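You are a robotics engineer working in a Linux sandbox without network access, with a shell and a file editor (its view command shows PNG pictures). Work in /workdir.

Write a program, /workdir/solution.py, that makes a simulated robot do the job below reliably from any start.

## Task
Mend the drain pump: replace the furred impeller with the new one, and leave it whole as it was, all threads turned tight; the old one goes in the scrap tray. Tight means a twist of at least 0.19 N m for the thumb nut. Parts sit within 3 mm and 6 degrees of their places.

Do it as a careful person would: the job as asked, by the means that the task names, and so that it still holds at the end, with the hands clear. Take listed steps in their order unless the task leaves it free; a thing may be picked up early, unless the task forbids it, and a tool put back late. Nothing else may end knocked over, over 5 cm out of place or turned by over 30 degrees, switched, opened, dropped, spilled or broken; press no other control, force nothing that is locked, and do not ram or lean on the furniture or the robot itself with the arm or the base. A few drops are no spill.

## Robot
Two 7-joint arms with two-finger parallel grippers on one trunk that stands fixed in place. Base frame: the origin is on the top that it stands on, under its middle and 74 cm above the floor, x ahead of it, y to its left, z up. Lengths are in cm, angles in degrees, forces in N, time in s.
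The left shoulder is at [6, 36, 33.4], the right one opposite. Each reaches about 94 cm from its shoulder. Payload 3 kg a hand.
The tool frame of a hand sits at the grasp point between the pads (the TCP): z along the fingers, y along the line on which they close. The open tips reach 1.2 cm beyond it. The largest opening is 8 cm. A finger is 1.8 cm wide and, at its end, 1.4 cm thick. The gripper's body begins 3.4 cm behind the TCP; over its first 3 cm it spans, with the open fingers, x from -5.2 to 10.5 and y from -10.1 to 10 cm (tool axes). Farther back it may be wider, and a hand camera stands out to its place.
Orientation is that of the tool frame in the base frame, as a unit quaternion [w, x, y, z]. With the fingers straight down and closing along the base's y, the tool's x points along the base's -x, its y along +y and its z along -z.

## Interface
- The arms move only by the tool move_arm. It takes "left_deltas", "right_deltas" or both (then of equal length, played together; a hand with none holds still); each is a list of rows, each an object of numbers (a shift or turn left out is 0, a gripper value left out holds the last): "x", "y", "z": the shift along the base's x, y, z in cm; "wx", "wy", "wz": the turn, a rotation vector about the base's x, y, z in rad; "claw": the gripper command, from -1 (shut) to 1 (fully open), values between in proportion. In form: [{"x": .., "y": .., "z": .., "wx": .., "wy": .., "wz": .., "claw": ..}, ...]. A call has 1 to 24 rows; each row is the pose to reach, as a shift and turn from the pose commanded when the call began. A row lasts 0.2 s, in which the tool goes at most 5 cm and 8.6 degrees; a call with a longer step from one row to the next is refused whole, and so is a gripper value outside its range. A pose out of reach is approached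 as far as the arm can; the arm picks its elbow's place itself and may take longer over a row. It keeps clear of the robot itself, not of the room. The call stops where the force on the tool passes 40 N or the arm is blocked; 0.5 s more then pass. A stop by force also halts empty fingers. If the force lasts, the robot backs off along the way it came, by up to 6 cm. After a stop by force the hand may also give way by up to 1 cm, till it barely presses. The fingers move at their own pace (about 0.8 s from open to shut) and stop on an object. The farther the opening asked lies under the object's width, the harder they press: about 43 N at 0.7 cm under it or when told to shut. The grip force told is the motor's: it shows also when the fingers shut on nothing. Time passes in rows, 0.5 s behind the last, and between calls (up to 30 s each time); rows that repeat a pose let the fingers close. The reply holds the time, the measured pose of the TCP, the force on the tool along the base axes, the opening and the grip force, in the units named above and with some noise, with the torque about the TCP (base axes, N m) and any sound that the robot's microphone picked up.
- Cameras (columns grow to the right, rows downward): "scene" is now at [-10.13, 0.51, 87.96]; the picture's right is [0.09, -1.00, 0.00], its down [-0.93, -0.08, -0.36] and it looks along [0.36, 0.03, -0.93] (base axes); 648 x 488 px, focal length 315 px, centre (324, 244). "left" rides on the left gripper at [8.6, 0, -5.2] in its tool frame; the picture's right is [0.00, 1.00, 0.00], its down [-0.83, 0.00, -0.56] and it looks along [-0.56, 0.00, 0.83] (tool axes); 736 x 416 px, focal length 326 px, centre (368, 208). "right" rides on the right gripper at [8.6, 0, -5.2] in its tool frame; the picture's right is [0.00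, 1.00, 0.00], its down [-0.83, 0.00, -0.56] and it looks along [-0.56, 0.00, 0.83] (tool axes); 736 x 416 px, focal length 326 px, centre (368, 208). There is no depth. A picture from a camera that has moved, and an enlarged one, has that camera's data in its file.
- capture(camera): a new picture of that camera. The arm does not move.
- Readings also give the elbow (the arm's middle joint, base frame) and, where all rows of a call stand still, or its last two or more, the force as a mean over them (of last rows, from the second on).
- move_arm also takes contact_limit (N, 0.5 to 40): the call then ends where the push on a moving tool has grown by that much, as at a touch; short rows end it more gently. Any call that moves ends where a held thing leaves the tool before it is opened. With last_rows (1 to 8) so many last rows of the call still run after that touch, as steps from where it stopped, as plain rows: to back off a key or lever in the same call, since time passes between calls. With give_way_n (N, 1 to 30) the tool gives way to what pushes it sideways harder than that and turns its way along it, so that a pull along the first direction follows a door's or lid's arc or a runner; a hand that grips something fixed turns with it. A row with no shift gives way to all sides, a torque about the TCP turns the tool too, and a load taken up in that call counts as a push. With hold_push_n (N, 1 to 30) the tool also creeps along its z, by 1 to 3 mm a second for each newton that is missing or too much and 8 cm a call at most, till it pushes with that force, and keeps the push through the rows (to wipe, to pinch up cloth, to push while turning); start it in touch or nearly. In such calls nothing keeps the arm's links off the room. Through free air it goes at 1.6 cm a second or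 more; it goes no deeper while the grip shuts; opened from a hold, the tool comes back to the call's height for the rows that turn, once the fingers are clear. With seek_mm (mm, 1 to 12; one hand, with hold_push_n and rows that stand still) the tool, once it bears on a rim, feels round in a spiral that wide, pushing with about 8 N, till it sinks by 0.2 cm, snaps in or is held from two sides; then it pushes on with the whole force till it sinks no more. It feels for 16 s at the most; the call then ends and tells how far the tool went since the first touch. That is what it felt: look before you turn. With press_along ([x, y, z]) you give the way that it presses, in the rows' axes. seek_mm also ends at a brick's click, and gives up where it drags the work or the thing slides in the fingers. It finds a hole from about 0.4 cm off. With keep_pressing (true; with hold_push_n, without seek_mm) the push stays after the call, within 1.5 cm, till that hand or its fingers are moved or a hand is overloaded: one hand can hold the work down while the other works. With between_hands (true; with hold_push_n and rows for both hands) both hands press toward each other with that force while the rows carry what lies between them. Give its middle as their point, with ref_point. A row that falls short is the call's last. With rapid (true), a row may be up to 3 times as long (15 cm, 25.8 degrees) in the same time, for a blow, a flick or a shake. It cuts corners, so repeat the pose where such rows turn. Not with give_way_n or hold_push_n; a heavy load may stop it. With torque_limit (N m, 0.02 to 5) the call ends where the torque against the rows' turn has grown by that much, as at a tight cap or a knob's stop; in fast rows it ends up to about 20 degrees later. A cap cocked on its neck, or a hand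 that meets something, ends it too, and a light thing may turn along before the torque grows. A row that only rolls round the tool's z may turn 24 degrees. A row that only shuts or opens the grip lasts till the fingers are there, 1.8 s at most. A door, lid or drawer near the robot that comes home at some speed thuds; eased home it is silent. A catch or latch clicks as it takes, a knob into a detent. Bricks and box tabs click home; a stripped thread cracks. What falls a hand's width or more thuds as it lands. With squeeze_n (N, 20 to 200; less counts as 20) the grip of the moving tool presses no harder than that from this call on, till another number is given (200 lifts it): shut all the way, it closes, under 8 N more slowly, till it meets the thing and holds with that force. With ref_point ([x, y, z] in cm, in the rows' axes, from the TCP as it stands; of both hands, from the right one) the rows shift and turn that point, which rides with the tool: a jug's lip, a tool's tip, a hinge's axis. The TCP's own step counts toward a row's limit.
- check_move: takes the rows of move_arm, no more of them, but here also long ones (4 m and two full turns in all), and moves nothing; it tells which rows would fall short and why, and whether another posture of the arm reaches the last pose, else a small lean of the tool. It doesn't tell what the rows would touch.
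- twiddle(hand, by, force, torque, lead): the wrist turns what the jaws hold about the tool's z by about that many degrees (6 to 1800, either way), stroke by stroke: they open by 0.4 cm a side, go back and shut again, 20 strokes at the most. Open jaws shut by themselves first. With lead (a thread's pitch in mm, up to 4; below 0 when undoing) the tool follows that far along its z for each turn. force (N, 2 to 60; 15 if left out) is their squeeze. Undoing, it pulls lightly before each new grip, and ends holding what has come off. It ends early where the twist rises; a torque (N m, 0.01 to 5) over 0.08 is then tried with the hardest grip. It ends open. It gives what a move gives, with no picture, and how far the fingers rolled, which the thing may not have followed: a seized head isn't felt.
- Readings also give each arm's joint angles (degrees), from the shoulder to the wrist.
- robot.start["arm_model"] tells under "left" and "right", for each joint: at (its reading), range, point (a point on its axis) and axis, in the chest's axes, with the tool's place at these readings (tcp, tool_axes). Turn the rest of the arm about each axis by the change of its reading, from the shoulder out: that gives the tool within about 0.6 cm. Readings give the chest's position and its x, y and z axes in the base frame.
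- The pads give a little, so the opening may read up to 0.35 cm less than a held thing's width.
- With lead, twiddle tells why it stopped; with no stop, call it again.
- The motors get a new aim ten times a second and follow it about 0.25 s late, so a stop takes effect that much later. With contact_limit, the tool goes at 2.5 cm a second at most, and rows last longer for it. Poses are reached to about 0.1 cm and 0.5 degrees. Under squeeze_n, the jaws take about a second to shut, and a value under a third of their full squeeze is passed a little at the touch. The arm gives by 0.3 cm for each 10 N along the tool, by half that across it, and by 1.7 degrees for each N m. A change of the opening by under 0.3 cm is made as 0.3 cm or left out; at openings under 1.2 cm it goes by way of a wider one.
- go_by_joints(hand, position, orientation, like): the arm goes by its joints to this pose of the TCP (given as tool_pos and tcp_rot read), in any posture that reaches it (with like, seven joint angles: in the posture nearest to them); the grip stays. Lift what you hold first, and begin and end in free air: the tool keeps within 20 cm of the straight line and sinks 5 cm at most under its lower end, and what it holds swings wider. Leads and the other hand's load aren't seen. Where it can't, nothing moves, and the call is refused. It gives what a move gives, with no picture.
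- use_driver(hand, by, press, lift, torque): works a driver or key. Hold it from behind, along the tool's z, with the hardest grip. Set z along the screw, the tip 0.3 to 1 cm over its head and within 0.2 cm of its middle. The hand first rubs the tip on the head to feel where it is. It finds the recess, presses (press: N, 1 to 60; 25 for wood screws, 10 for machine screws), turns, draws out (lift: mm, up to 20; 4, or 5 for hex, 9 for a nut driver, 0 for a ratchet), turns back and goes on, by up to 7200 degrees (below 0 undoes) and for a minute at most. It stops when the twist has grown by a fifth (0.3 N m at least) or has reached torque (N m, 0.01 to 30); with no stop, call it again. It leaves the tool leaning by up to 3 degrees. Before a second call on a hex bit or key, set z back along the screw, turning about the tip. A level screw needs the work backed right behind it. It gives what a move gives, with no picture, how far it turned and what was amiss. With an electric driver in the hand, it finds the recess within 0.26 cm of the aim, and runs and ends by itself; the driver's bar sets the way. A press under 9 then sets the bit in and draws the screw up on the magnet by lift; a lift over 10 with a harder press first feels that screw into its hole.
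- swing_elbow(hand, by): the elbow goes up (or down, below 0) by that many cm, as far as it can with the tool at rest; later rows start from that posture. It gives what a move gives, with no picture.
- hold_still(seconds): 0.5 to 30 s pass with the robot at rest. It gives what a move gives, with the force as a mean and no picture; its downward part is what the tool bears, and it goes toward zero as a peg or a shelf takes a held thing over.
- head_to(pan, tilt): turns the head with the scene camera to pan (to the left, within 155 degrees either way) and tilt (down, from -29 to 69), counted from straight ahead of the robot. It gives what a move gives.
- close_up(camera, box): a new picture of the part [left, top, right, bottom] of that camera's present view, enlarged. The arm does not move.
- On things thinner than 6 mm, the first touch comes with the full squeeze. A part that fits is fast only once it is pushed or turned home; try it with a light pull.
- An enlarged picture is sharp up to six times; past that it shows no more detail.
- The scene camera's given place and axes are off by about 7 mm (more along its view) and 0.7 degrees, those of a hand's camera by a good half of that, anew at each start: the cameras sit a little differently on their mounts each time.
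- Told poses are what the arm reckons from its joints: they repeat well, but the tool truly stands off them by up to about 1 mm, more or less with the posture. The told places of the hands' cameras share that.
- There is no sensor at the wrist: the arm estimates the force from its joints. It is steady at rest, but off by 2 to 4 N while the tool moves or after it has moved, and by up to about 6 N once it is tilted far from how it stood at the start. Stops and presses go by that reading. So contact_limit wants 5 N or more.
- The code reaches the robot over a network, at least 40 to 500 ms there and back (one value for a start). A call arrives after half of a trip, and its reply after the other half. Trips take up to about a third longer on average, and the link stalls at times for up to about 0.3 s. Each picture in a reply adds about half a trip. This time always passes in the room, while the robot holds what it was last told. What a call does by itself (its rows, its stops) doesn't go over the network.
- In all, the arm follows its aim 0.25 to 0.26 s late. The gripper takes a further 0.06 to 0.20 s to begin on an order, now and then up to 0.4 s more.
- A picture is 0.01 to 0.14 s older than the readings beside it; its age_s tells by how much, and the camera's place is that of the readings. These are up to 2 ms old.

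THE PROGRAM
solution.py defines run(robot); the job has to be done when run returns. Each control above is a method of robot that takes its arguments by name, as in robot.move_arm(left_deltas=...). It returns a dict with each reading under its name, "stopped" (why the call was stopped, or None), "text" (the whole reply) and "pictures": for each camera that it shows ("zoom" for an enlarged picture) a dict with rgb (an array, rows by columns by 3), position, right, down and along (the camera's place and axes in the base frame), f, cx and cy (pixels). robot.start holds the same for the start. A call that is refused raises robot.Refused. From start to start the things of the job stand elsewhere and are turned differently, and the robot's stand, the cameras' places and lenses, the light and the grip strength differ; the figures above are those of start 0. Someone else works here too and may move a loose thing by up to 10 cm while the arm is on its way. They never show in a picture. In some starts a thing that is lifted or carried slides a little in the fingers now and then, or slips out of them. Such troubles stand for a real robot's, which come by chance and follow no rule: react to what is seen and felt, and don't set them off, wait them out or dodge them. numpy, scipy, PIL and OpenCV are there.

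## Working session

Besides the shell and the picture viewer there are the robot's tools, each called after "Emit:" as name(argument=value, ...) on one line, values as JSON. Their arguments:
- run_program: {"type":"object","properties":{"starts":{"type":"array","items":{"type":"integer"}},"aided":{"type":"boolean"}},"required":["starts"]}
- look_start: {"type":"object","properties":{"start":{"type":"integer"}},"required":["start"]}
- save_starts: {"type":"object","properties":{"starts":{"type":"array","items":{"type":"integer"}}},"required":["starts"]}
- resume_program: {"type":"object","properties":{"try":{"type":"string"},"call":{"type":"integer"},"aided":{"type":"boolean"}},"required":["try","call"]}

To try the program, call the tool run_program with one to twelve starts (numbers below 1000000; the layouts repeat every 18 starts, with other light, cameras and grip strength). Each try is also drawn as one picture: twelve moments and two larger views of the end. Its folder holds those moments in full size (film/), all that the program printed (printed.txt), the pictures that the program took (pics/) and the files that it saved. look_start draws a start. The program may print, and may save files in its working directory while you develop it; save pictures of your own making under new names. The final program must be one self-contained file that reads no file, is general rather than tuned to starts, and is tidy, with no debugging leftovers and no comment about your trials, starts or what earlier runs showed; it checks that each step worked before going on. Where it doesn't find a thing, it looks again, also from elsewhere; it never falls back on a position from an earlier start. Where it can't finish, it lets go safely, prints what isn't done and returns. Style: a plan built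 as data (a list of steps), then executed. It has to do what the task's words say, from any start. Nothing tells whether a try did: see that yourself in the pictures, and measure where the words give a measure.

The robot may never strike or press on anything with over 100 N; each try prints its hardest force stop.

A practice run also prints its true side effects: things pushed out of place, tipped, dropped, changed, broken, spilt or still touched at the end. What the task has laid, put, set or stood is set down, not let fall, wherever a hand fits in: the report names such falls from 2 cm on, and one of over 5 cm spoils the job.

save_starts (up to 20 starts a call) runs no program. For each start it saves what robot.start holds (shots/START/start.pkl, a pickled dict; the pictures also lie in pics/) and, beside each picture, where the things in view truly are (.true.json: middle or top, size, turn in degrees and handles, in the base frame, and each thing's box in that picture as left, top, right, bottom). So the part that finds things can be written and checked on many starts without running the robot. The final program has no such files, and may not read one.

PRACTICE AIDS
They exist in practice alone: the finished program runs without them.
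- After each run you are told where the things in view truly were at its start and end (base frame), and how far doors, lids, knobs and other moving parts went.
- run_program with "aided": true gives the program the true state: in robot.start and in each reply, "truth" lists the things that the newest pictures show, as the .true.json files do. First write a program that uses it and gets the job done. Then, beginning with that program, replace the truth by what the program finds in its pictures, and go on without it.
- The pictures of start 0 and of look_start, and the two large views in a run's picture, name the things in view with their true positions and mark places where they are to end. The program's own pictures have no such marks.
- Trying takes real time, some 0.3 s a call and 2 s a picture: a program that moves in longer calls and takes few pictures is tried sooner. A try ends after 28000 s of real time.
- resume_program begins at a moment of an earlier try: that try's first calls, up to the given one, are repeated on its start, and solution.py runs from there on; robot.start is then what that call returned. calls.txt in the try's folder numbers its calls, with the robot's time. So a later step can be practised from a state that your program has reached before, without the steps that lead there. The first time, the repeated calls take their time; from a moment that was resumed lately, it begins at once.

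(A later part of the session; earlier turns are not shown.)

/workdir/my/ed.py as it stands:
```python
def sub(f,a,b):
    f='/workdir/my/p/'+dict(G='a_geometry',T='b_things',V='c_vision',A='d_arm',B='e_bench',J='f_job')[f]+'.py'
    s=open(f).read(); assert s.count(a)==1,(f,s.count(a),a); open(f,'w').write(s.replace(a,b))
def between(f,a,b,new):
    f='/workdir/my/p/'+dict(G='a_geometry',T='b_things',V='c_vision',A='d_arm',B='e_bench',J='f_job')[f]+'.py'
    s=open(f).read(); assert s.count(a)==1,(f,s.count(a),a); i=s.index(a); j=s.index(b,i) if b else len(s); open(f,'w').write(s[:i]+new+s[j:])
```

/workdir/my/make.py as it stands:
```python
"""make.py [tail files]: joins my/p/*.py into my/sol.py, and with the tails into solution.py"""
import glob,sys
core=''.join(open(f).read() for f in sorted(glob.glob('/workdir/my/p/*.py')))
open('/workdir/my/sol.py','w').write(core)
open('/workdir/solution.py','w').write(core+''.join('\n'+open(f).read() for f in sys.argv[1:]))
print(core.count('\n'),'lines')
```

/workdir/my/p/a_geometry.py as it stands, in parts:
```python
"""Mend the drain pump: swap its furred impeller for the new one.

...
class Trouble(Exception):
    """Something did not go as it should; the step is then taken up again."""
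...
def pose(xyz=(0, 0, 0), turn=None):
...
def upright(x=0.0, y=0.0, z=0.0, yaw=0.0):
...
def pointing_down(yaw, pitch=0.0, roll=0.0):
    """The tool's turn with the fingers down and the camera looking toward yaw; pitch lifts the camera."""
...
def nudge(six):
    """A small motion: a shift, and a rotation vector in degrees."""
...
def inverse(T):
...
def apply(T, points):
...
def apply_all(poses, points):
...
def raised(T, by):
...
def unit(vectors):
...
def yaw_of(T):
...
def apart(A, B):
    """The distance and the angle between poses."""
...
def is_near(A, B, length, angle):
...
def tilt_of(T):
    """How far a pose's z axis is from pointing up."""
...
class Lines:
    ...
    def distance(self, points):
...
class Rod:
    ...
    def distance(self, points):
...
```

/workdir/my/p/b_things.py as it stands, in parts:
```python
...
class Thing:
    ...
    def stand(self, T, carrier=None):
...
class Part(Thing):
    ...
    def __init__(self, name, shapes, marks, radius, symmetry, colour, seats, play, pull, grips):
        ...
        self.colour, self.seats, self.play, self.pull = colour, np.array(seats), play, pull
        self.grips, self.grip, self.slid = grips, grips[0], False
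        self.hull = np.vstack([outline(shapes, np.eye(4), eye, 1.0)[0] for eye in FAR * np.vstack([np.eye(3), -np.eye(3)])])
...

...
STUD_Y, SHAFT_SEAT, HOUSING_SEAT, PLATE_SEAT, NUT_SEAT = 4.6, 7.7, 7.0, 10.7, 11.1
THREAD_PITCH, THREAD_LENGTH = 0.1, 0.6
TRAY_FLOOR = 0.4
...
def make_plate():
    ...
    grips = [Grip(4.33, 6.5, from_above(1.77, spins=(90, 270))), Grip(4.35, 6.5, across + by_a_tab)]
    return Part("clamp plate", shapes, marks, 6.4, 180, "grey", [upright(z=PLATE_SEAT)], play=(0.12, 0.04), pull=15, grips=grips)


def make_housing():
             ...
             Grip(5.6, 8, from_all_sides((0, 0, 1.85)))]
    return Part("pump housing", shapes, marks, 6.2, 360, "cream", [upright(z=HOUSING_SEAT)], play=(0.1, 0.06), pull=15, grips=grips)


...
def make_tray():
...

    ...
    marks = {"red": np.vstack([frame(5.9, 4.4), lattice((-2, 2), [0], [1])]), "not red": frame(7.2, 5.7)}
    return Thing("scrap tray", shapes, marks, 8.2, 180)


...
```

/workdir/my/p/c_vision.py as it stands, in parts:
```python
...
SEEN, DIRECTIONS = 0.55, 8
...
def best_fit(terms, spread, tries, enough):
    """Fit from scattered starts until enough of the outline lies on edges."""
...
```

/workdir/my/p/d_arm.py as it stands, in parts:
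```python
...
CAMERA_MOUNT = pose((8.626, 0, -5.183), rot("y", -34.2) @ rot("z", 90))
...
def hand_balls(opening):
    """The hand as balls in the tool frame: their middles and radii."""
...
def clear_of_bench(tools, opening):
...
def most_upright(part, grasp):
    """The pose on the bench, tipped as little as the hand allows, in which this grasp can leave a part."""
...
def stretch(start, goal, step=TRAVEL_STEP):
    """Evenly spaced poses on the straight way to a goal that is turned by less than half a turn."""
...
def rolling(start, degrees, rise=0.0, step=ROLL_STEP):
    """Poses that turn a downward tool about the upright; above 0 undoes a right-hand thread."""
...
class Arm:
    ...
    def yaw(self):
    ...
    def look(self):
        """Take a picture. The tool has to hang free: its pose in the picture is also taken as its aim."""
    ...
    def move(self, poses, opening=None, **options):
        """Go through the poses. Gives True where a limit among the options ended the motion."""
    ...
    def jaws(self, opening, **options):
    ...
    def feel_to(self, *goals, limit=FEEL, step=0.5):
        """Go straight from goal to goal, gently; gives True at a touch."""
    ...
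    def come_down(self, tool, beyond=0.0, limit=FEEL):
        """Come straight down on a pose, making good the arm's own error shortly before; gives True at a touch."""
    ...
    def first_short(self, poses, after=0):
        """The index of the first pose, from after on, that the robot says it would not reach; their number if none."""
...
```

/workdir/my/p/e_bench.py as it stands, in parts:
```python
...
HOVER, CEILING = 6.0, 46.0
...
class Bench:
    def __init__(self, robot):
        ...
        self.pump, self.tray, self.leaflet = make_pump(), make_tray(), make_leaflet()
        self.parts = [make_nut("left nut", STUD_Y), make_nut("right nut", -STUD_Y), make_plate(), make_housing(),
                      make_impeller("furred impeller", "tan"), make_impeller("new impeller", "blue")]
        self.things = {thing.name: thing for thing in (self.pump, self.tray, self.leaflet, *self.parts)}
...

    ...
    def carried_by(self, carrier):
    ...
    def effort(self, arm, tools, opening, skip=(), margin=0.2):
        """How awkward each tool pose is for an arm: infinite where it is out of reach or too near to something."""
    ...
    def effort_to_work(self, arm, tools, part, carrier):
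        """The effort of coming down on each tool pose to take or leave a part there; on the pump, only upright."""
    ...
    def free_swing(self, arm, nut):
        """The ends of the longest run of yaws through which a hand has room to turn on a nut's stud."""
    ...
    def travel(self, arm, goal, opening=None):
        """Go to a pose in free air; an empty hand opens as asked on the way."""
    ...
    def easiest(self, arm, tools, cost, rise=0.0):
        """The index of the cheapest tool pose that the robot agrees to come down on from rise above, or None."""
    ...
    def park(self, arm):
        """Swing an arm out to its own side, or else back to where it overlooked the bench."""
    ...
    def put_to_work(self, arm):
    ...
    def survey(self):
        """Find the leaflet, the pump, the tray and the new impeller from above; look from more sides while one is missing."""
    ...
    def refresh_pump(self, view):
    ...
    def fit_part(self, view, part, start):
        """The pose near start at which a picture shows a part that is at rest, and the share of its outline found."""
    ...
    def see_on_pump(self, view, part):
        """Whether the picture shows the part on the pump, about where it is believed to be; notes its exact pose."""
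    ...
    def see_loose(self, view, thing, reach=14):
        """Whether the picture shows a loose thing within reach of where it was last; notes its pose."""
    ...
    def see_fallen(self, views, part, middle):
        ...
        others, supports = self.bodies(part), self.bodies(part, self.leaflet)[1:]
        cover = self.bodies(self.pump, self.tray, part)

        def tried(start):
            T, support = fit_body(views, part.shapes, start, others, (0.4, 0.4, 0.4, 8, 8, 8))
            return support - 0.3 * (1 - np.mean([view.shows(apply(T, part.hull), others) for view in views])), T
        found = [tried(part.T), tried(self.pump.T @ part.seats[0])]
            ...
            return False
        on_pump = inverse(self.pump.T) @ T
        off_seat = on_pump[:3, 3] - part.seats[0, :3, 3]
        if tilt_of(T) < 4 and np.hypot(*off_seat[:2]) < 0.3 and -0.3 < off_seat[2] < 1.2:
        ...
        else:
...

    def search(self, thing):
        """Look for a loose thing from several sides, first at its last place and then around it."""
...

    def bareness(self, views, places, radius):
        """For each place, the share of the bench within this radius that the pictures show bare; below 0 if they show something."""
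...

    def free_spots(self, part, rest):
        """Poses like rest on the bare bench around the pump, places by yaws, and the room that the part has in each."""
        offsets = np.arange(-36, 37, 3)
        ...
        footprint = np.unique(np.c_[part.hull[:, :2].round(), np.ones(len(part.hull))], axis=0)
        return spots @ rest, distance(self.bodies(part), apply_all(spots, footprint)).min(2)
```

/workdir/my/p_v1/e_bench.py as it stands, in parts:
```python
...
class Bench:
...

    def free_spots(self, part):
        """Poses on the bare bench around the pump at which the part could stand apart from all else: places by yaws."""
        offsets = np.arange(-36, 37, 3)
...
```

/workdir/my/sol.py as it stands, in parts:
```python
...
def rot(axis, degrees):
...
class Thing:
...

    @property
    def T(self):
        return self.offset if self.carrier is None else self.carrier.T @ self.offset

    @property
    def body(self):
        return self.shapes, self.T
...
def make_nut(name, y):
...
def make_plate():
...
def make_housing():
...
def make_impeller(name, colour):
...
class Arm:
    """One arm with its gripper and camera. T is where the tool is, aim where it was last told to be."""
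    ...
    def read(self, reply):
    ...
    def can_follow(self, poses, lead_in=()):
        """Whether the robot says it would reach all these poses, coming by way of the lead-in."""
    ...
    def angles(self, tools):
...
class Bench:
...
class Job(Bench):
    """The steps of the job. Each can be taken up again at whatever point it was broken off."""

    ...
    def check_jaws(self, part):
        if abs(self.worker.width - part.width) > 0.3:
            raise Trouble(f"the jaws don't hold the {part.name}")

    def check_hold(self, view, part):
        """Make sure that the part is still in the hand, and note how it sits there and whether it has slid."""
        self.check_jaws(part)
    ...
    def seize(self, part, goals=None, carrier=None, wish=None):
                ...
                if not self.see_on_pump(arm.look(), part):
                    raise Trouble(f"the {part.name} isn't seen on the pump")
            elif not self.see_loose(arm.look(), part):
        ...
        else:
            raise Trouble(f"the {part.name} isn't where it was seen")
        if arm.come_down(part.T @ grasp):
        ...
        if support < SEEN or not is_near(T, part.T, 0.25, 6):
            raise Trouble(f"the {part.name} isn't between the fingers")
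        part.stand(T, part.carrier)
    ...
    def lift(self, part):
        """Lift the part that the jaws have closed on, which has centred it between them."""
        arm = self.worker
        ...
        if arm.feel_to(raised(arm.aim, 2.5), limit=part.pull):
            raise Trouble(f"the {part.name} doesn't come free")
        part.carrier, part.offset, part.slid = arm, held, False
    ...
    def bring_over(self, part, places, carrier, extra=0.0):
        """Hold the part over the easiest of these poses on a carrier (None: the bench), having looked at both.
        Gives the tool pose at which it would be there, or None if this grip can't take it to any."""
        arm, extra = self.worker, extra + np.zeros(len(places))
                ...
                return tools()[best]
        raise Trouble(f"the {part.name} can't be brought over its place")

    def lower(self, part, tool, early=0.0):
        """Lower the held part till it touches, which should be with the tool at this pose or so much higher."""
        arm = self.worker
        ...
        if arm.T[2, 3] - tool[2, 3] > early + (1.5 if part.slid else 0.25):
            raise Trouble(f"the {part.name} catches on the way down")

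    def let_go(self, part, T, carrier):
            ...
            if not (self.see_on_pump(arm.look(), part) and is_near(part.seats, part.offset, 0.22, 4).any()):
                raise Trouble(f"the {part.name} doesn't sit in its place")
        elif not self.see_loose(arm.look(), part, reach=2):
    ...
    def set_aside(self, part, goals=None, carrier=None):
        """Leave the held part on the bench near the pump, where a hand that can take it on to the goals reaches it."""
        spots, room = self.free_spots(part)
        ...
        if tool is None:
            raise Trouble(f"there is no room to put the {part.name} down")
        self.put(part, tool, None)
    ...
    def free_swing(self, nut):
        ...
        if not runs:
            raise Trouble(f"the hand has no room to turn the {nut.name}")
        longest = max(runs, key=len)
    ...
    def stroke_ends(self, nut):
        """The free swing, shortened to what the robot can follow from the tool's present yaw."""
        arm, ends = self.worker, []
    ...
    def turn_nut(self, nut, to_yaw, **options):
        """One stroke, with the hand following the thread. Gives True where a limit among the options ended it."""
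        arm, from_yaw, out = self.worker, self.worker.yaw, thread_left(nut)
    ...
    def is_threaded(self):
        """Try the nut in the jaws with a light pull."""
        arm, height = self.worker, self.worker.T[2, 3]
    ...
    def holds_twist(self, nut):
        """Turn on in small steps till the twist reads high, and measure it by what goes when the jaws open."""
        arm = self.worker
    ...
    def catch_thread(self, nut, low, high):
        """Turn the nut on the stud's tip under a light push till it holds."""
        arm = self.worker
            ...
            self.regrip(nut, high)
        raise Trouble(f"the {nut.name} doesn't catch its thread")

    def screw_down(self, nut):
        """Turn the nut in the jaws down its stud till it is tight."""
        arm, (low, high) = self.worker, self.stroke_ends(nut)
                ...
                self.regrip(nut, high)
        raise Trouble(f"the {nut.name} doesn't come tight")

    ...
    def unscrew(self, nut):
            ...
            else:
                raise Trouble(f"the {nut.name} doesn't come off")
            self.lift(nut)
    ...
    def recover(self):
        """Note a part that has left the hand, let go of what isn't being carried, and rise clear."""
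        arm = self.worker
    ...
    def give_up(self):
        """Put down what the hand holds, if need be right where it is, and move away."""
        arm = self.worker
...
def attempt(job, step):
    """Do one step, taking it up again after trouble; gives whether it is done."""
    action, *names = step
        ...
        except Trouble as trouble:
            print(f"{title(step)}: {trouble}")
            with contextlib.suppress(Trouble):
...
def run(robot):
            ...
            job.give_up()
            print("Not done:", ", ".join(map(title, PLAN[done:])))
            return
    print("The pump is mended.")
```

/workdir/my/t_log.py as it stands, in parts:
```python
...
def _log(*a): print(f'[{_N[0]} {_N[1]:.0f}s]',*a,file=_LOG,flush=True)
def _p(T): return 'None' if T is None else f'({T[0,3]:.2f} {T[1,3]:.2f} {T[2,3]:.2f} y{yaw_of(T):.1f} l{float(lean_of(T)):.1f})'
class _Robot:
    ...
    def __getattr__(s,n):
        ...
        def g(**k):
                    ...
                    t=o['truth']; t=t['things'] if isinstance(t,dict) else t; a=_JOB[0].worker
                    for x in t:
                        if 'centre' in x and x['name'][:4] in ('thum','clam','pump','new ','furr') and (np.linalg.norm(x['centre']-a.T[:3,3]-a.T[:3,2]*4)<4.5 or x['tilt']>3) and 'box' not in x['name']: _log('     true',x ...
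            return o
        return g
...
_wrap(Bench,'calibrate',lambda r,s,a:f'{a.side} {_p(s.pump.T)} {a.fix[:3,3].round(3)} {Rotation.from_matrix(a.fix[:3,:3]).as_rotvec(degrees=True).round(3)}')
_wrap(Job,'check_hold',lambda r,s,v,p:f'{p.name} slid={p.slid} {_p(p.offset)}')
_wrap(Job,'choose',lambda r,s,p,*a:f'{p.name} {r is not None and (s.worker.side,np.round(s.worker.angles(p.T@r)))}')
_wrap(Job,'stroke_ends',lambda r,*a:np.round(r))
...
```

```bash
cd /workdir; cat > my/p/f_job.py <<'EOF'
# ---------------------------------------------------------------- handling the parts

SHUT, FULL_SQUEEZE, NUT_SQUEEZE = 0.0, 200, 40
BEARING_TWIST, TIGHT_TWIST, PRESS_HOME, PRESS_FIT = 0.29, 0.24, 30, 1.0
LEAST_STROKE, MOST_TURNING = 39, 2 * 360 * THREAD_LENGTH / THREAD_PITCH
REGRIPS = 6


def missing(part, complaint):
    """The trouble of a part that isn't where it was believed to be; it will be searched for."""
    part.lost = True
    return Trouble(f"the {part.name} {complaint}")


def grasp_costs(part):
    """How poor each grasp of the part's present grip is: infinite where the hand would run into the part itself."""
    grip = part.grip
    tools, cost = part.T @ grip.grasps, np.linspace(0, 12, len(grip.grasps))
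    cost[~clear_of_bench(tools, grip.opening)] = np.inf
    for rise, opening in ((0, grip.width + 0.9), (0.75, grip.opening), (1.5, grip.opening), (3, grip.opening)):
        middles, radii = hand_balls(opening)
        cost[(distance([part.body], apply_all(raised(tools, rise), middles)) - radii).min(1) < -0.3] = np.inf
    if not part.level:
        for k in np.flatnonzero(np.isfinite(cost)):
            cost[k] += tilt_of(most_upright(part, grip.grasps[k])) / 2
    return cost


class Job(Bench):
    """The steps of the job. Each can be taken up again at whatever point it was broken off."""

    def in_hand(self, part):
        return part.carrier in self.arms

    def check_jaws(self, part):
        if abs(self.worker.width - part.grip.width) > 0.3:
            raise Trouble(f"the jaws don't hold the {part.name}")

    def check_hold(self, view, part):
        """Make sure that the part is still in the hand, and note how it sits there and whether it has slid."""
        self.check_jaws(part)
        across = unit(np.cross((0, 1, 0), apply(part.offset, part.hull.mean(0)) - CAMERA_MOUNT[:3, 3]))

        def shifted(x):
            return nudge(np.r_[x[0] * across + (0, x[1], 0), x[2:]]) @ part.offset
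        term = (view, part.shapes, lambda x: (view.cam, view.tool @ shifted(x)), [])
        x, support = best_fit([term], (0.05, 0.03, 0.2, 0.5, 8), 8, 0.82)
        if support > 0.65 and abs(x[0]) < 0.06 and abs(x[3]) < 1.5:
            part.offset = shifted(x)
            return
        part.askew = True
        term = (view, part.shapes, lambda x: (view.cam, view.tool @ nudge(x) @ part.offset), [])
        x, support = best_fit([term], (0.25, 0.03, 0.7, 0.5, 8, 2), 100, 0.85)
        if support > SEEN:
            part.offset = nudge(x) @ part.offset

    # ---- taking

    def choose(self, part, goals=None, carrier=None):
        """The grasp with which to take a part, if possible so that it can be left at one of the goals, or None.
        Puts the arm for it to work."""
        options = []
        for arm, part.grip in itertools.product(self.arms, part.grips[:1] if part.level else part.grips):
            grasps, cost = part.grip.grasps, grasp_costs(part) + 25 * (arm is not self.worker)
            open_ = np.isfinite(cost)
            if open_.any():
                cost[open_] += self.effort_to_work(arm, part.T @ grasps[open_], part, part.carrier)
            open_ = np.isfinite(cost)
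            if open_.any() and goals is not None and part.level:
                there = (goals[:, None] @ grasps[open_]).reshape(-1, 4, 4)
                cost[open_] += self.effort_to_work(arm, there, part, carrier).reshape(len(goals), -1).min(0)
            if np.isfinite(cost).any():
                options.append((arm, part.grip, cost))
        for arm, part.grip, cost in sorted(options, key=lambda option: option[2].min()):
            self.put_to_work(arm)
            best = self.easiest(arm, part.T @ part.grip.grasps, cost, HOVER)
            if best is not None:
                return part.grip.grasps[best]
        return None if goals is None else self.choose(part)

    def hover_over(self, part, goals, carrier):
        """Bring an open hand over the part where it truly is; gives the grasp."""
        for _ in range(6):
            grasp = self.choose(part, goals, carrier)
            if grasp is None:
                raise missing(part, "is out of the hands' reach")
            arm = self.worker
            self.travel(arm, raised(part.T @ grasp, HOVER), part.grip.opening)
            if part.carrier is self.pump:
                if not self.see_on_pump(arm.look(), part):
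                    raise missing(part, "isn't seen on the pump")
            elif not self.see_loose(arm.look(), part):
                self.search(part)
            if is_near(raised(part.T @ grasp, HOVER), arm.aim, 0.7, 6):
                return grasp
        raise missing(part, "isn't where it was seen")

    def seize(self, part, goals=None, carrier=None):
        grasp, arm = self.hover_over(part, goals, carrier), self.worker
        if arm.come_down(part.T @ grasp):
            if not is_near(arm.T, part.T @ grasp, 0.3, 3):
                arm.refused.append(part.T @ grasp)
                raise missing(part, "has something in the fingers' way")
            arm.move([raised(arm.T, 0.15)])
        T, support = self.fit_part(arm.look(), part, part.T)
        if support < SEEN or not is_near(T, part.T, 0.25, 6):
            raise missing(part, "isn't between the fingers")
        part.stand(T, part.carrier)
        arm.jaws(SHUT, squeeze_n=FULL_SQUEEZE)
        self.check_jaws(part)

    def lift(self, part):
        """Lift the part that the jaws have closed on, which has centred it between them."""
        arm = self.worker
        held, clear = inverse(arm.aim) @ part.T, raised(arm.aim, HOVER)
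        held[1, 3] = 0
        if arm.feel_to(raised(arm.aim, 2.5), limit=part.pull):
            raise missing(part, "doesn't come free")
        part.carrier, part.offset, part.askew = arm, held, not part.level
        arm.move(stretch(arm.aim, clear, 1.5))
        self.check_jaws(part)

    def pick_up(self, part, goals=None, carrier=None):
        if not self.in_hand(part):
            self.seize(part, goals, carrier)
            self.lift(part)

    # ---- leaving

    def bring_over(self, part, places, carrier, extra=0.0):
        """Hold the part over the easiest of these poses on a carrier (None: the bench), having looked at both.
        Gives the tool pose at which it would be there, or None if this hold can't take it to any."""
        arm, extra = self.worker, extra + np.zeros(len(places))

        def tools():
            return (carrier.T if carrier else np.eye(4)) @ places @ inverse(part.offset)

        for _ in range(6):
            if part.askew and carrier is self.pump:
                return None
            cost, open_ = extra.copy(), np.isfinite(extra)
            cost[open_] += self.effort_to_work(arm, tools()[open_], part, carrier)
            best = self.easiest(arm, tools(), cost, HOVER)
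            if best is None:
                return None
            self.travel(arm, raised(tools()[best], HOVER))
            view = arm.look()
            self.check_hold(view, part)
            if carrier is self.pump:
                self.refresh_pump(view)
                ready = not part.askew
            elif carrier is self.tray:
                ready = self.see_loose(view, self.tray)
                if not ready:
                    self.search(self.tray)
            else:
                ready = self.bareness([view], places[[best], :3, 3] * (1, 1, 0), part.radius + 1)[0] >= 0
                if not ready:
                    extra[apart(places, places[best])[0] < 2 * part.radius + 1] = np.inf
            if ready and is_near(raised(tools()[best], HOVER), arm.aim, 1.0 if carrier else 2.5, 6):
                return tools()[best]
        raise Trouble(f"the {part.name} can't be brought over its place")

    def lower(self, part, tool, early=0.0):
        """Lower the held part till it touches, which should be with the tool at this pose or so much higher."""
        arm = self.worker
        arm.come_down(tool, (1.0 if part.askew else 0.45) - early, limit=6)
        self.check_jaws(part)
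        if arm.T[2, 3] - tool[2, 3] > early + (1.5 if part.askew else 0.25):
            part.askew = True
            arm.refused.append(tool)
            raise Trouble(f"the {part.name} catches on the way down")

    def let_go(self, part, T, carrier):
        """Open the jaws, draw back, and see how the part has come to rest; on the pump, that has to be on its seat."""
        arm = self.worker
        part.stand(T, carrier)
        arm.jaws(part.grip.opening)
        back = arm.aim @ pose((0, 0, 0 if part.level else -3))
        arm.move(stretch(arm.aim, back, 1.5) + stretch(back, raised(back, HOVER), 1.5))
        if carrier is self.pump:
            if not (self.see_on_pump(arm.look(), part) and is_near(part.seats, part.offset, 0.22, 4).any()):
                raise missing(part, "doesn't sit in its place")
        elif not (part.level and self.see_loose(arm.look(), part, reach=2)):
            part.lost = True
            self.search(part)

    def put(self, part, tool, carrier):
        self.lower(part, tool)
        self.let_go(part, tool @ part.offset, carrier)

    def set_aside(self, part, goals=None, carrier=None):
        """Leave the held part on the bench near the pump, where a hand that can take it on to the goals reaches it."""
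        spots, room = self.free_spots(part)
        cost = np.where(room < 3, np.inf, apart(spots, self.pump.T)[0] / 4 + (6 - room).clip(0))
        rest = most_upright(part, inverse(part.offset))
        if tilt_of(rest) > 0:
            cost += 3 * (12 - room).clip(0)
        elif goals is not None:
            grasps = part.grips[0].grasps
            onward = {arm: self.effort_to_work(arm, (goals[:, None] @ grasps).reshape(-1, 4, 4), part, carrier) for arm in self.arms}
            arm = min(onward, key=lambda arm: onward[arm].min() + 10 * (arm is not self.worker))
            again = spots.reshape(-1, 4, 4) @ grasps[onward[arm].argmin() % len(grasps)]
            cost += self.effort_to_work(arm, again, part, None).reshape(cost.shape).min(1, keepdims=True).clip(0, 200)
        tool = self.bring_over(part, spots.reshape(-1, 4, 4) @ rest, None, cost.ravel())
        if tool is None:
            raise Trouble(f"there is no room to put the {part.name} down")
        self.put(part, tool, None)

    def carry(self, part, places, carrier):
        """Bring the part over one of these poses on a carrier, changing the hold on the bench if need be."""
        for _ in range(REGRIPS):
            self.pick_up(part, carrier.T @ places, carrier)
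            tool = self.bring_over(part, places, carrier)
            if tool is not None:
                return tool
            self.set_aside(part, carrier.T @ places, carrier)
        raise Trouble(f"no hold takes the {part.name} to the {carrier.name}")

    # ---- turning nuts

    def stroke_ends(self, nut):
        """The free swing, shortened to what the robot can follow from the tool's present yaw."""
        arm, ends = self.worker, []
        for end in self.free_swing(arm, nut):
            poses = rolling(arm.aim, end - arm.yaw, step=13)
            reached = arm.first_short(poses)
            ends.append(end if reached == len(poses) else arm.yaw + (end - arm.yaw) * max(0, reached - 1) / len(poses))
        if ends[1] - ends[0] < LEAST_STROKE:
            arm.refused.append(arm.aim)
            raise Trouble(f"the hand has no room to turn the {nut.name}")
        return ends

    def turn_nut(self, nut, to_yaw, **options):
        """One stroke, with the hand following the thread. Gives True where a limit among the options ended it."""
        arm, from_yaw, out = self.worker, self.worker.yaw, nut.thread_left

        def out_at(yaw):
            return np.clip(out + THREAD_PITCH * (yaw - from_yaw) / 360, 0, THREAD_LENGTH)
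        stopped = arm.move(rolling(arm.aim, to_yaw - from_yaw, out_at(to_yaw) - out), **options)
        nut.offset = raised(nut.seats[0], out_at(arm.yaw))
        return stopped

    def regrip(self, nut, at_yaw):
        arm = self.worker
        arm.jaws(nut.grip.opening)
        centred = nut.tool(arm.yaw)
        arm.move([centred] + rolling(centred, at_yaw - arm.yaw))
        arm.jaws(SHUT, squeeze_n=NUT_SQUEEZE)
        self.check_jaws(nut)

    def is_threaded(self):
        """Try the nut in the jaws with a light pull."""
        arm, height = self.worker, self.worker.T[2, 3]
        rest = raised(arm.aim, height - arm.aim[2, 3])
        arm.move([raised(rest, 0.33)] * 2)
        gone = arm.T[2, 3] - height
        arm.move([rest])
        return gone < 0.13

    def holds_twist(self, nut):
        """Turn on in small steps till the twist reads high, and measure it by what goes when the jaws open."""
        arm = self.worker
        for _ in range(LEAST_STROKE // 3):
            arm.move(rolling(arm.aim, -3) * 2)
            if arm.twist > BEARING_TWIST:
                break
        twist = arm.twist
        arm.move([arm.aim] * 3, nut.grip.opening)
        return twist - arm.twist > TIGHT_TWIST

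    def screw_off(self, nut):
        """Turn the nut in the jaws up its stud till it is free."""
        low, high = self.stroke_ends(nut)
        for _ in range(math.ceil(MOST_TURNING / (high - low))):
            self.turn_nut(nut, high)
            if nut.thread_left > THREAD_LENGTH - THREAD_PITCH and not self.is_threaded():
                return
            self.regrip(nut, low)
        raise Trouble(f"the {nut.name} doesn't come off")

    def catch_thread(self, nut, low, high):
        """Turn the nut on the stud's tip under a light push till it holds."""
        arm = self.worker
        for _ in range(1 + math.ceil(720 / (high - low))):
            arm.move([raised(arm.aim, -0.12)], squeeze_n=NUT_SQUEEZE)
            arm.move(rolling(arm.aim, low - arm.yaw), torque_limit=BEARING_TWIST)
            if self.is_threaded():
                return
            self.regrip(nut, high)
        raise missing(nut, "doesn't catch its thread")

    def screw_down(self, nut):
        """Turn the nut in the jaws down its stud till it is tight."""
        arm, (low, high) = self.worker, self.stroke_ends(nut)
        self.catch_thread(nut, low, high)
        for _ in range(6 + math.ceil(MOST_TURNING / (high - low))):
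            if arm.yaw - low < LEAST_STROKE:
                self.regrip(nut, high)
            from_yaw = arm.yaw
            bears = self.turn_nut(nut, low, torque_limit=BEARING_TWIST)
            if nut.thread_left < 0.01 or bears and (nut.thread_left < 0.12 or from_yaw - arm.yaw < 30):
                self.regrip(nut, max(arm.yaw, low + LEAST_STROKE))
                if self.holds_twist(nut):
                    return
                self.regrip(nut, high)
        raise Trouble(f"the {nut.name} doesn't come tight")

    # ---- the steps

    def get_ready(self):
        if not self.carried_by(self.pump):
            self.survey()
        tools = self.pump.T @ np.array([pose((0, 0, NUT_SEAT), pointing_down(yaw)) for yaw in range(0, 360, 15)])
        self.put_to_work(min(self.arms, key=lambda arm: self.effort(arm, tools, 4, [self.pump]).clip(0, 30).mean()))

    def take_off(self, part):
        """Take a part off the pump and leave it standing on the bench."""
        for _ in range(REGRIPS):
            self.pick_up(part)
            self.set_aside(part)
            if part.level:
                return
        raise Trouble(f"the {part.name} doesn't stay standing")

    def unscrew(self, nut):
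        if nut.carrier is self.pump:
            self.seize(nut)
            self.screw_off(nut)
            self.lift(nut)
        self.take_off(nut)

    def look_at(self, thing):
        self.search(thing)

    def scrap(self, part):
        if part.carrier is self.tray and self.choose(part) is None:
            return
        places = itertools.product((-2.4, 0, 2.4), (-0.9, 0, 0.9), [TRAY_FLOOR], range(0, 360, 30))
        self.put(part, self.carry(part, np.array([upright(*place) for place in places]), self.tray), self.tray)
        if part.carrier is not self.tray:
            raise Trouble(f"the {part.name} isn't in the tray")

    def press_on(self, part):
        tool = self.carry(part, part.seats, self.pump)
        arm, goal = self.worker, tool @ part.offset
        self.lower(part, tool, early=PRESS_FIT)
        arm.move([arm.aim] * 12, hold_push_n=PRESS_HOME)
        goal = raised(goal, max(0, arm.T[2, 3] - tool[2, 3]))
        arm.move([raised(arm.aim, 0.03 * PRESS_HOME)] * 2)
        self.let_go(part, goal, self.pump)

    def seat(self, part):
        self.put(part, self.carry(part, part.seats, self.pump), self.pump)

    def screw_on(self, nut):
        if nut.carrier is self.pump:
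            self.seize(nut)
        else:
            self.lower(nut, self.carry(nut, nut.seats, self.pump), early=THREAD_LENGTH)
            nut.carrier, nut.offset = self.pump, raised(nut.seats[0], THREAD_LENGTH)
        self.screw_down(nut)
        self.let_go(nut, self.pump.T @ nut.seats[0], self.pump)

    def stand_clear(self):
        self.park(self.worker)

    # ---- when something goes wrong

    def recover(self):
        """Note a part that has left the hand, let go of what isn't being carried, and rise clear."""
        arm = self.worker
        if arm is None:
            return
        for part in self.carried_by(arm):
            if arm.width < part.grip.width - 0.3:
                part.stand(upright(*part.T[:2, 3]))
                part.lost = True
        if not self.carried_by(arm):
            arm.jaws(min(8, max(arm.width + 0.6, 3)))
        arm.feel_to(raised(arm.aim, np.clip(20 - arm.aim[2, 3], 0.5, HOVER)), limit=15)

    def give_up(self):
        """Put down what the hand holds, if need be right where it is, and move away."""
        arm = self.worker
        if arm is None:
            return
        with contextlib.suppress(Trouble):
            for part in self.carried_by(arm):
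                self.set_aside(part)
        with contextlib.suppress(Trouble):
            for part in self.carried_by(arm):
                arm.feel_to(raised(arm.aim, -part.T[2, 3]), step=0.2)
                self.let_go(part, part.T, None)
        with contextlib.suppress(Trouble):
            self.stand_clear()


# ---------------------------------------------------------------- the plan

PLAN = [
    (Job.get_ready,),
    (Job.unscrew, "left nut"),
    (Job.unscrew, "right nut"),
    (Job.take_off, "clamp plate"),
    (Job.take_off, "pump housing"),
    (Job.look_at, "scrap tray"),
    (Job.scrap, "furred impeller"),
    (Job.look_at, "new impeller"),
    (Job.press_on, "new impeller"),
    (Job.seat, "pump housing"),
    (Job.seat, "clamp plate"),
    (Job.screw_on, "left nut"),
    (Job.screw_on, "right nut"),
    (Job.stand_clear,),
]
ATTEMPTS = 7


def title(step):
    return " ".join([step[0].__name__.replace("_", " "), *step[1:]])


def attempt(job, step):
    """Do one step, taking it up again after trouble; gives whether it is done."""
    action, things = step[0], [job.things[name] for name in step[1:]]
    for _ in range(ATTEMPTS):
        try:
            for thing in things:
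                if thing.lost:
                    job.search(thing)
            action(job, *things)
            return True
        except Trouble as trouble:
            print(f"{title(step)}: {trouble}")
            with contextlib.suppress(Trouble):
                job.recover()
    return False


def run(robot):
    job = Job(robot)
    for done, step in enumerate(PLAN):
        if not attempt(job, step):
            job.give_up()
            print("Not done:", ", ".join(map(title, PLAN[done:])))
            return
    print("The pump is mended.")
EOF
cat > /tmp/e.py <<'EOF'
import sys; sys.path.insert(0,'/workdir/my')
from ed import *
sub('T','self.grips, self.grip, self.slid = grips, grips[0], False','self.grips, self.grip, self.askew = grips, grips[0], False')
sub('B','def free_spots(self, part, rest):\n        """Poses like rest on the bare','def free_spots(self, part):\n        """Upright poses on the bare')
sub('B','return spots @ rest, distance','return spots, distance')
between('B','        on_pump = inverse(self.pump.T) @ T\n','    def search','''        off_seat = (inverse(self.pump.T) @ T)[:3, 3] - part.seats[0, :3, 3]
        in_tray = np.abs(apply(inverse(self.tray.T) @ T, part.hull.mean(0)))
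        carrier, floor = (self.tray, TRAY_FLOOR) if np.all(in_tray < (5.9, 4.4, 3)) else (None, 0)
        if tilt_of(T) < 4 and np.hypot(*off_seat[:2]) < 0.3 and -0.3 < off_seat[2] < 1.2:
            part.stand(upright(*T[:3, 3], yaw_of(T)), self.pump)
        elif tilt_of(T) < 4 and T[2, 3] < floor + 0.25:
            part.stand(upright(*T[:2, 3], floor, yaw_of(T)), carrier)
        else:
            part.stand(T, carrier)
        return True

''')
EOF
python3 /tmp/e.py; sed -i 's/lean_of(T)/tilt_of(T)/; s/slid={p.slid}/askew={p.askew}/' my/t_log.py; python3 my/make.py
```

```text
1534 lines
```

```bash
cd /workdir; cat > /tmp/e.py <<'EOF'
import sys; sys.path.insert(0,'/workdir/my')
from ed import *
sub('B','''        cover = self.bodies(self.pump, self.tray, part)

''','''        cover = self.bodies(self.pump, self.tray, part)
        twins = [other.centre for other in self.parts if other is not part and other.radius == part.radius]

''')
sub('B','''            return support - 0.3 * (1 - np.mean(''','''            if any(np.linalg.norm(apply(T, part.hull.mean(0)) - centre) < part.radius for centre in twins):
                return 0.0, T
            return support - 0.3 * (1 - np.mean(''')
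sub('T','''    @property
    def level(self):''','''    @property
    def centre(self):
        return apply(self.T, self.hull.mean(0))

    @property
    def level(self):''')
EOF
python3 /tmp/e.py
cat >> my/t_log.py <<'EOF'
_TRUE={}
def _truth_of(name):
    k={'left nut':'thum','right nut':'thum','clamp plate':'clam','pump housing':'pump h','furred impeller':'furr','new impeller':'new '}.get(name,'zzz')
    return [(x['centre'],x['yaw'],x['tilt']) for n,x in _TRUE.items() if n.startswith(k)]
_wrap(Bench,'see_fallen',lambda r,s,v,t,*a:f'{t.name} {r} {_p(t.T)} on {getattr(t.carrier,"name",None)} TRUE {_truth_of(t.name)}')
EOF
python3 - <<'EOF'
s=open('/workdir/my/t_log.py').read()
s=s.replace("                    for x in t:\n","                    for x in t:\n                        if 'centre' in x: _TRUE[x['name']]=x\n")
s=s.replace("{r is not None and (s.worker.side,np.round(s.worker.angles(p.T@r)))}","{r is not None and (s.worker.side,p.grips.index(p.grip),np.round(s.worker.angles(p.T@r)),round(float(tilt_of(most_upright(p,r)))))}")
open('/workdir/my/t_log.py','w').write(s)
EOF
cat > my/t_drop.py <<'EOF'
# ---- development: practice drops
_SALT,_P,_TILT=1,0.6,0.0
_rng=[]; _done=set(); _phase=['']
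_move0=Arm.move; _travel0=Bench.travel; _lift0=Job.lift
_armed=[None]
def _drop(arm,poses,k):
    part=_JOB[0].carried_by(arm)[0]
    if k: _move0(arm,poses[:k])if k<3 else _move0(arm,poses[:k-2])
    some=poses[max(0,k-2) if k>=3 else k:k+3] or [arm.aim]
    some=some+[some[-1]]*3
    rows=arm.rows(some); r=next(iter(rows.values()))
    for x in r[1:]: x['claw']=min(1,(arm.width+2)/4-1)
    arm.read(arm.robot.move_arm(**rows)); arm.aim=arm.T
    _move0(arm,[arm.aim],0)
    _log('DROPPED',part.name,_p(part.T))
    raise Trouble('practice drop')
def _move(s,poses,opening=None,**o):
    if _armed[0] and not o and _JOB[0].carried_by(s) and opening is None:
        rng=_rng[0]; mode,n=_armed[0]
        if n>0: _armed[0]=(mode,n-1)
        else:
            _armed[0]=None
            if mode=='tilt':
                _move0(s,poses); T=s.aim
                for _ in range(30):
                    R=pointing_down(s.yaw+rng.uniform(-30,30),rng.choice([-1,1,1])*rng.uniform(45,80),rng.uniform(-50,50)); G=pose(T[:3,3]+(0,0,9),R)
                    way=stretch(T,raised(T,9))+stretch(raised(T,9),G)
                    if np.isfinite(_JOB[0].effort(s,np.array(way),s.width,_JOB[0].carried_by(s))).all() and s.can_follow(way): _move0(s,way); break
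                _drop(s,[s.aim],0)
            _drop(s,poses,int(rng.integers(0,len(poses))))
    return _move0(s,poses,opening,**o)
Arm.move=_move
def _lift(s,part):
    if not _rng: _rng.append(np.random.default_rng([_SALT,int(abs(sum(s.arms[0].robot.start['pictures']['scene']['position']))*1000)]))
    key=(part.name,len([1 for p in s.parts if p.name=='new impeller' and p.carrier is s.pump]))
    _armed[0]=None
    if key not in _done:
        _done.add(key); u=_rng[0].random(3)
        if u[0]<_P: _armed[0]=('tilt',1) if u[1]<_TILT else ('plain',int(u[2]>0.2))
    _lift0(s,part)
Job.lift=_lift
EOF
python3 my/make.py my/t_log.py my/t_drop.py; python3 -c "
import sys; sys.path.insert(0,'/workdir'); import os; os.chdir('/tmp'); import solution"
cat > /tmp/t.py <<'EOF'
import sys; sys.path.insert(0,'/workdir/my')
from sol import *
import time
for part in (make_nut('n',4.6),make_plate(),make_housing(),make_impeller('i','blue')):
  for name,turn in (('up',np.eye(3)),('x90',rot('x',90)),('y90',rot('y',90)),('x126',rot('x',126)),('x180',rot('x',180))):
    part.stand(pose((30,0,-(part.hull@turn[2]).min()),turn))
    out=[]
    for part.grip in part.grips:
        t=time.time(); c=grasp_costs(part); tools=part.T@part.grip.grasps
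        lean=180-tilt_of(tools); c=c+np.where((lean>80)|(np.abs(tools[:,2,1])>.36),np.inf,lean/5)
        k=c.argmin(); out.append((int(np.isfinite(c).sum()),round(float(c[k]),1),round(float(lean[k])),round(float(tilt_of(most_upright(part,part.grip.grasps[k])))),round(time.time()-t,1)))
    print(part.name,name,out)
EOF
python3 /tmp/t.py
```

```text
1541 lines
n up [(120, 0.0, 0, 0, 0.0), (24, 9.0, 0, 0, 0.1)]
n x90 [(0, inf, 90, 0, 0.0), (22, 25.2, 15, 25, 0.1)]
n y90 [(0, inf, 90, 0, 0.0), (22, 25.2, 15, 25, 0.1)]
n x126 [(0, inf, 126, 0, 0.0), (36, 38.6, 21, 55, 0.2)]
n x180 [(0, inf, 180, 0, 0.0), (24, 73.0, 0, 125, 0.1)]
clamp plate up [(12, 0.0, 0, 0, 0.0), (140, 2.1, 0, 0, 0.1)]
clamp plate x90 [(4, 18.2, 45, 0, 0.0), (240, 8.6, 30, 5, 0.3)]
clamp plate y90 [(0, inf, 90, 0, 0.0), (55, 18.0, 30, 5, 0.1)]
clamp plate x126 [(0, inf, 126, 0, 0.0), (199, 19.0, 36, 20, 0.3)]
clamp plate x180 [(0, inf, 180, 0, 0.0), (70, 45.2, 45, 65, 0.1)]
pump housing up [(168, 0.0, 0, 0, 0.0), (860, 0.0, 0, 0, 0.1), (374, 3.0, 0, 0, 0.2)]
pump housing x90 [(6, 20.2, 60, 0, 0.0), (120, 3.7, 15, 0, 0.3), (43, 12.7, 33, 5, 0.2)]
pump housing y90 [(6, 18.9, 60, 0, 0.0), (82, 4.9, 21, 0, 0.2), (53, 12.1, 30, 5, 0.2)]
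pump housing x126 [(0, inf, 126, 0, 0.0), (1, 34.2, 51, 25, 0.2), (56, 26.5, 39, 30, 0.2)]
pump housing x180 [(0, inf, 180, 0, 0.0), (0, inf, 180, 0, 0.2), (453, 42.3, 30, 70, 0.5)]
i up [(144, 0.0, 0, 0, 0.0), (0, inf, 0, 45, 0.3)]
i x90 [(1, 25.6, 45, 10, 0.0), (66, 20.8, 0, 40, 0.3)]
i y90 [(1, 24.3, 45, 10, 0.0), (66, 20.8, 0, 40, 0.4)]
i x126 [(0, inf, 126, 0, 0.0), (76, 30.1, 21, 50, 0.4)]
i x180 [(0, inf, 180, 0, 0.0), (600, 54.8, 30, 95, 0.8)]
```

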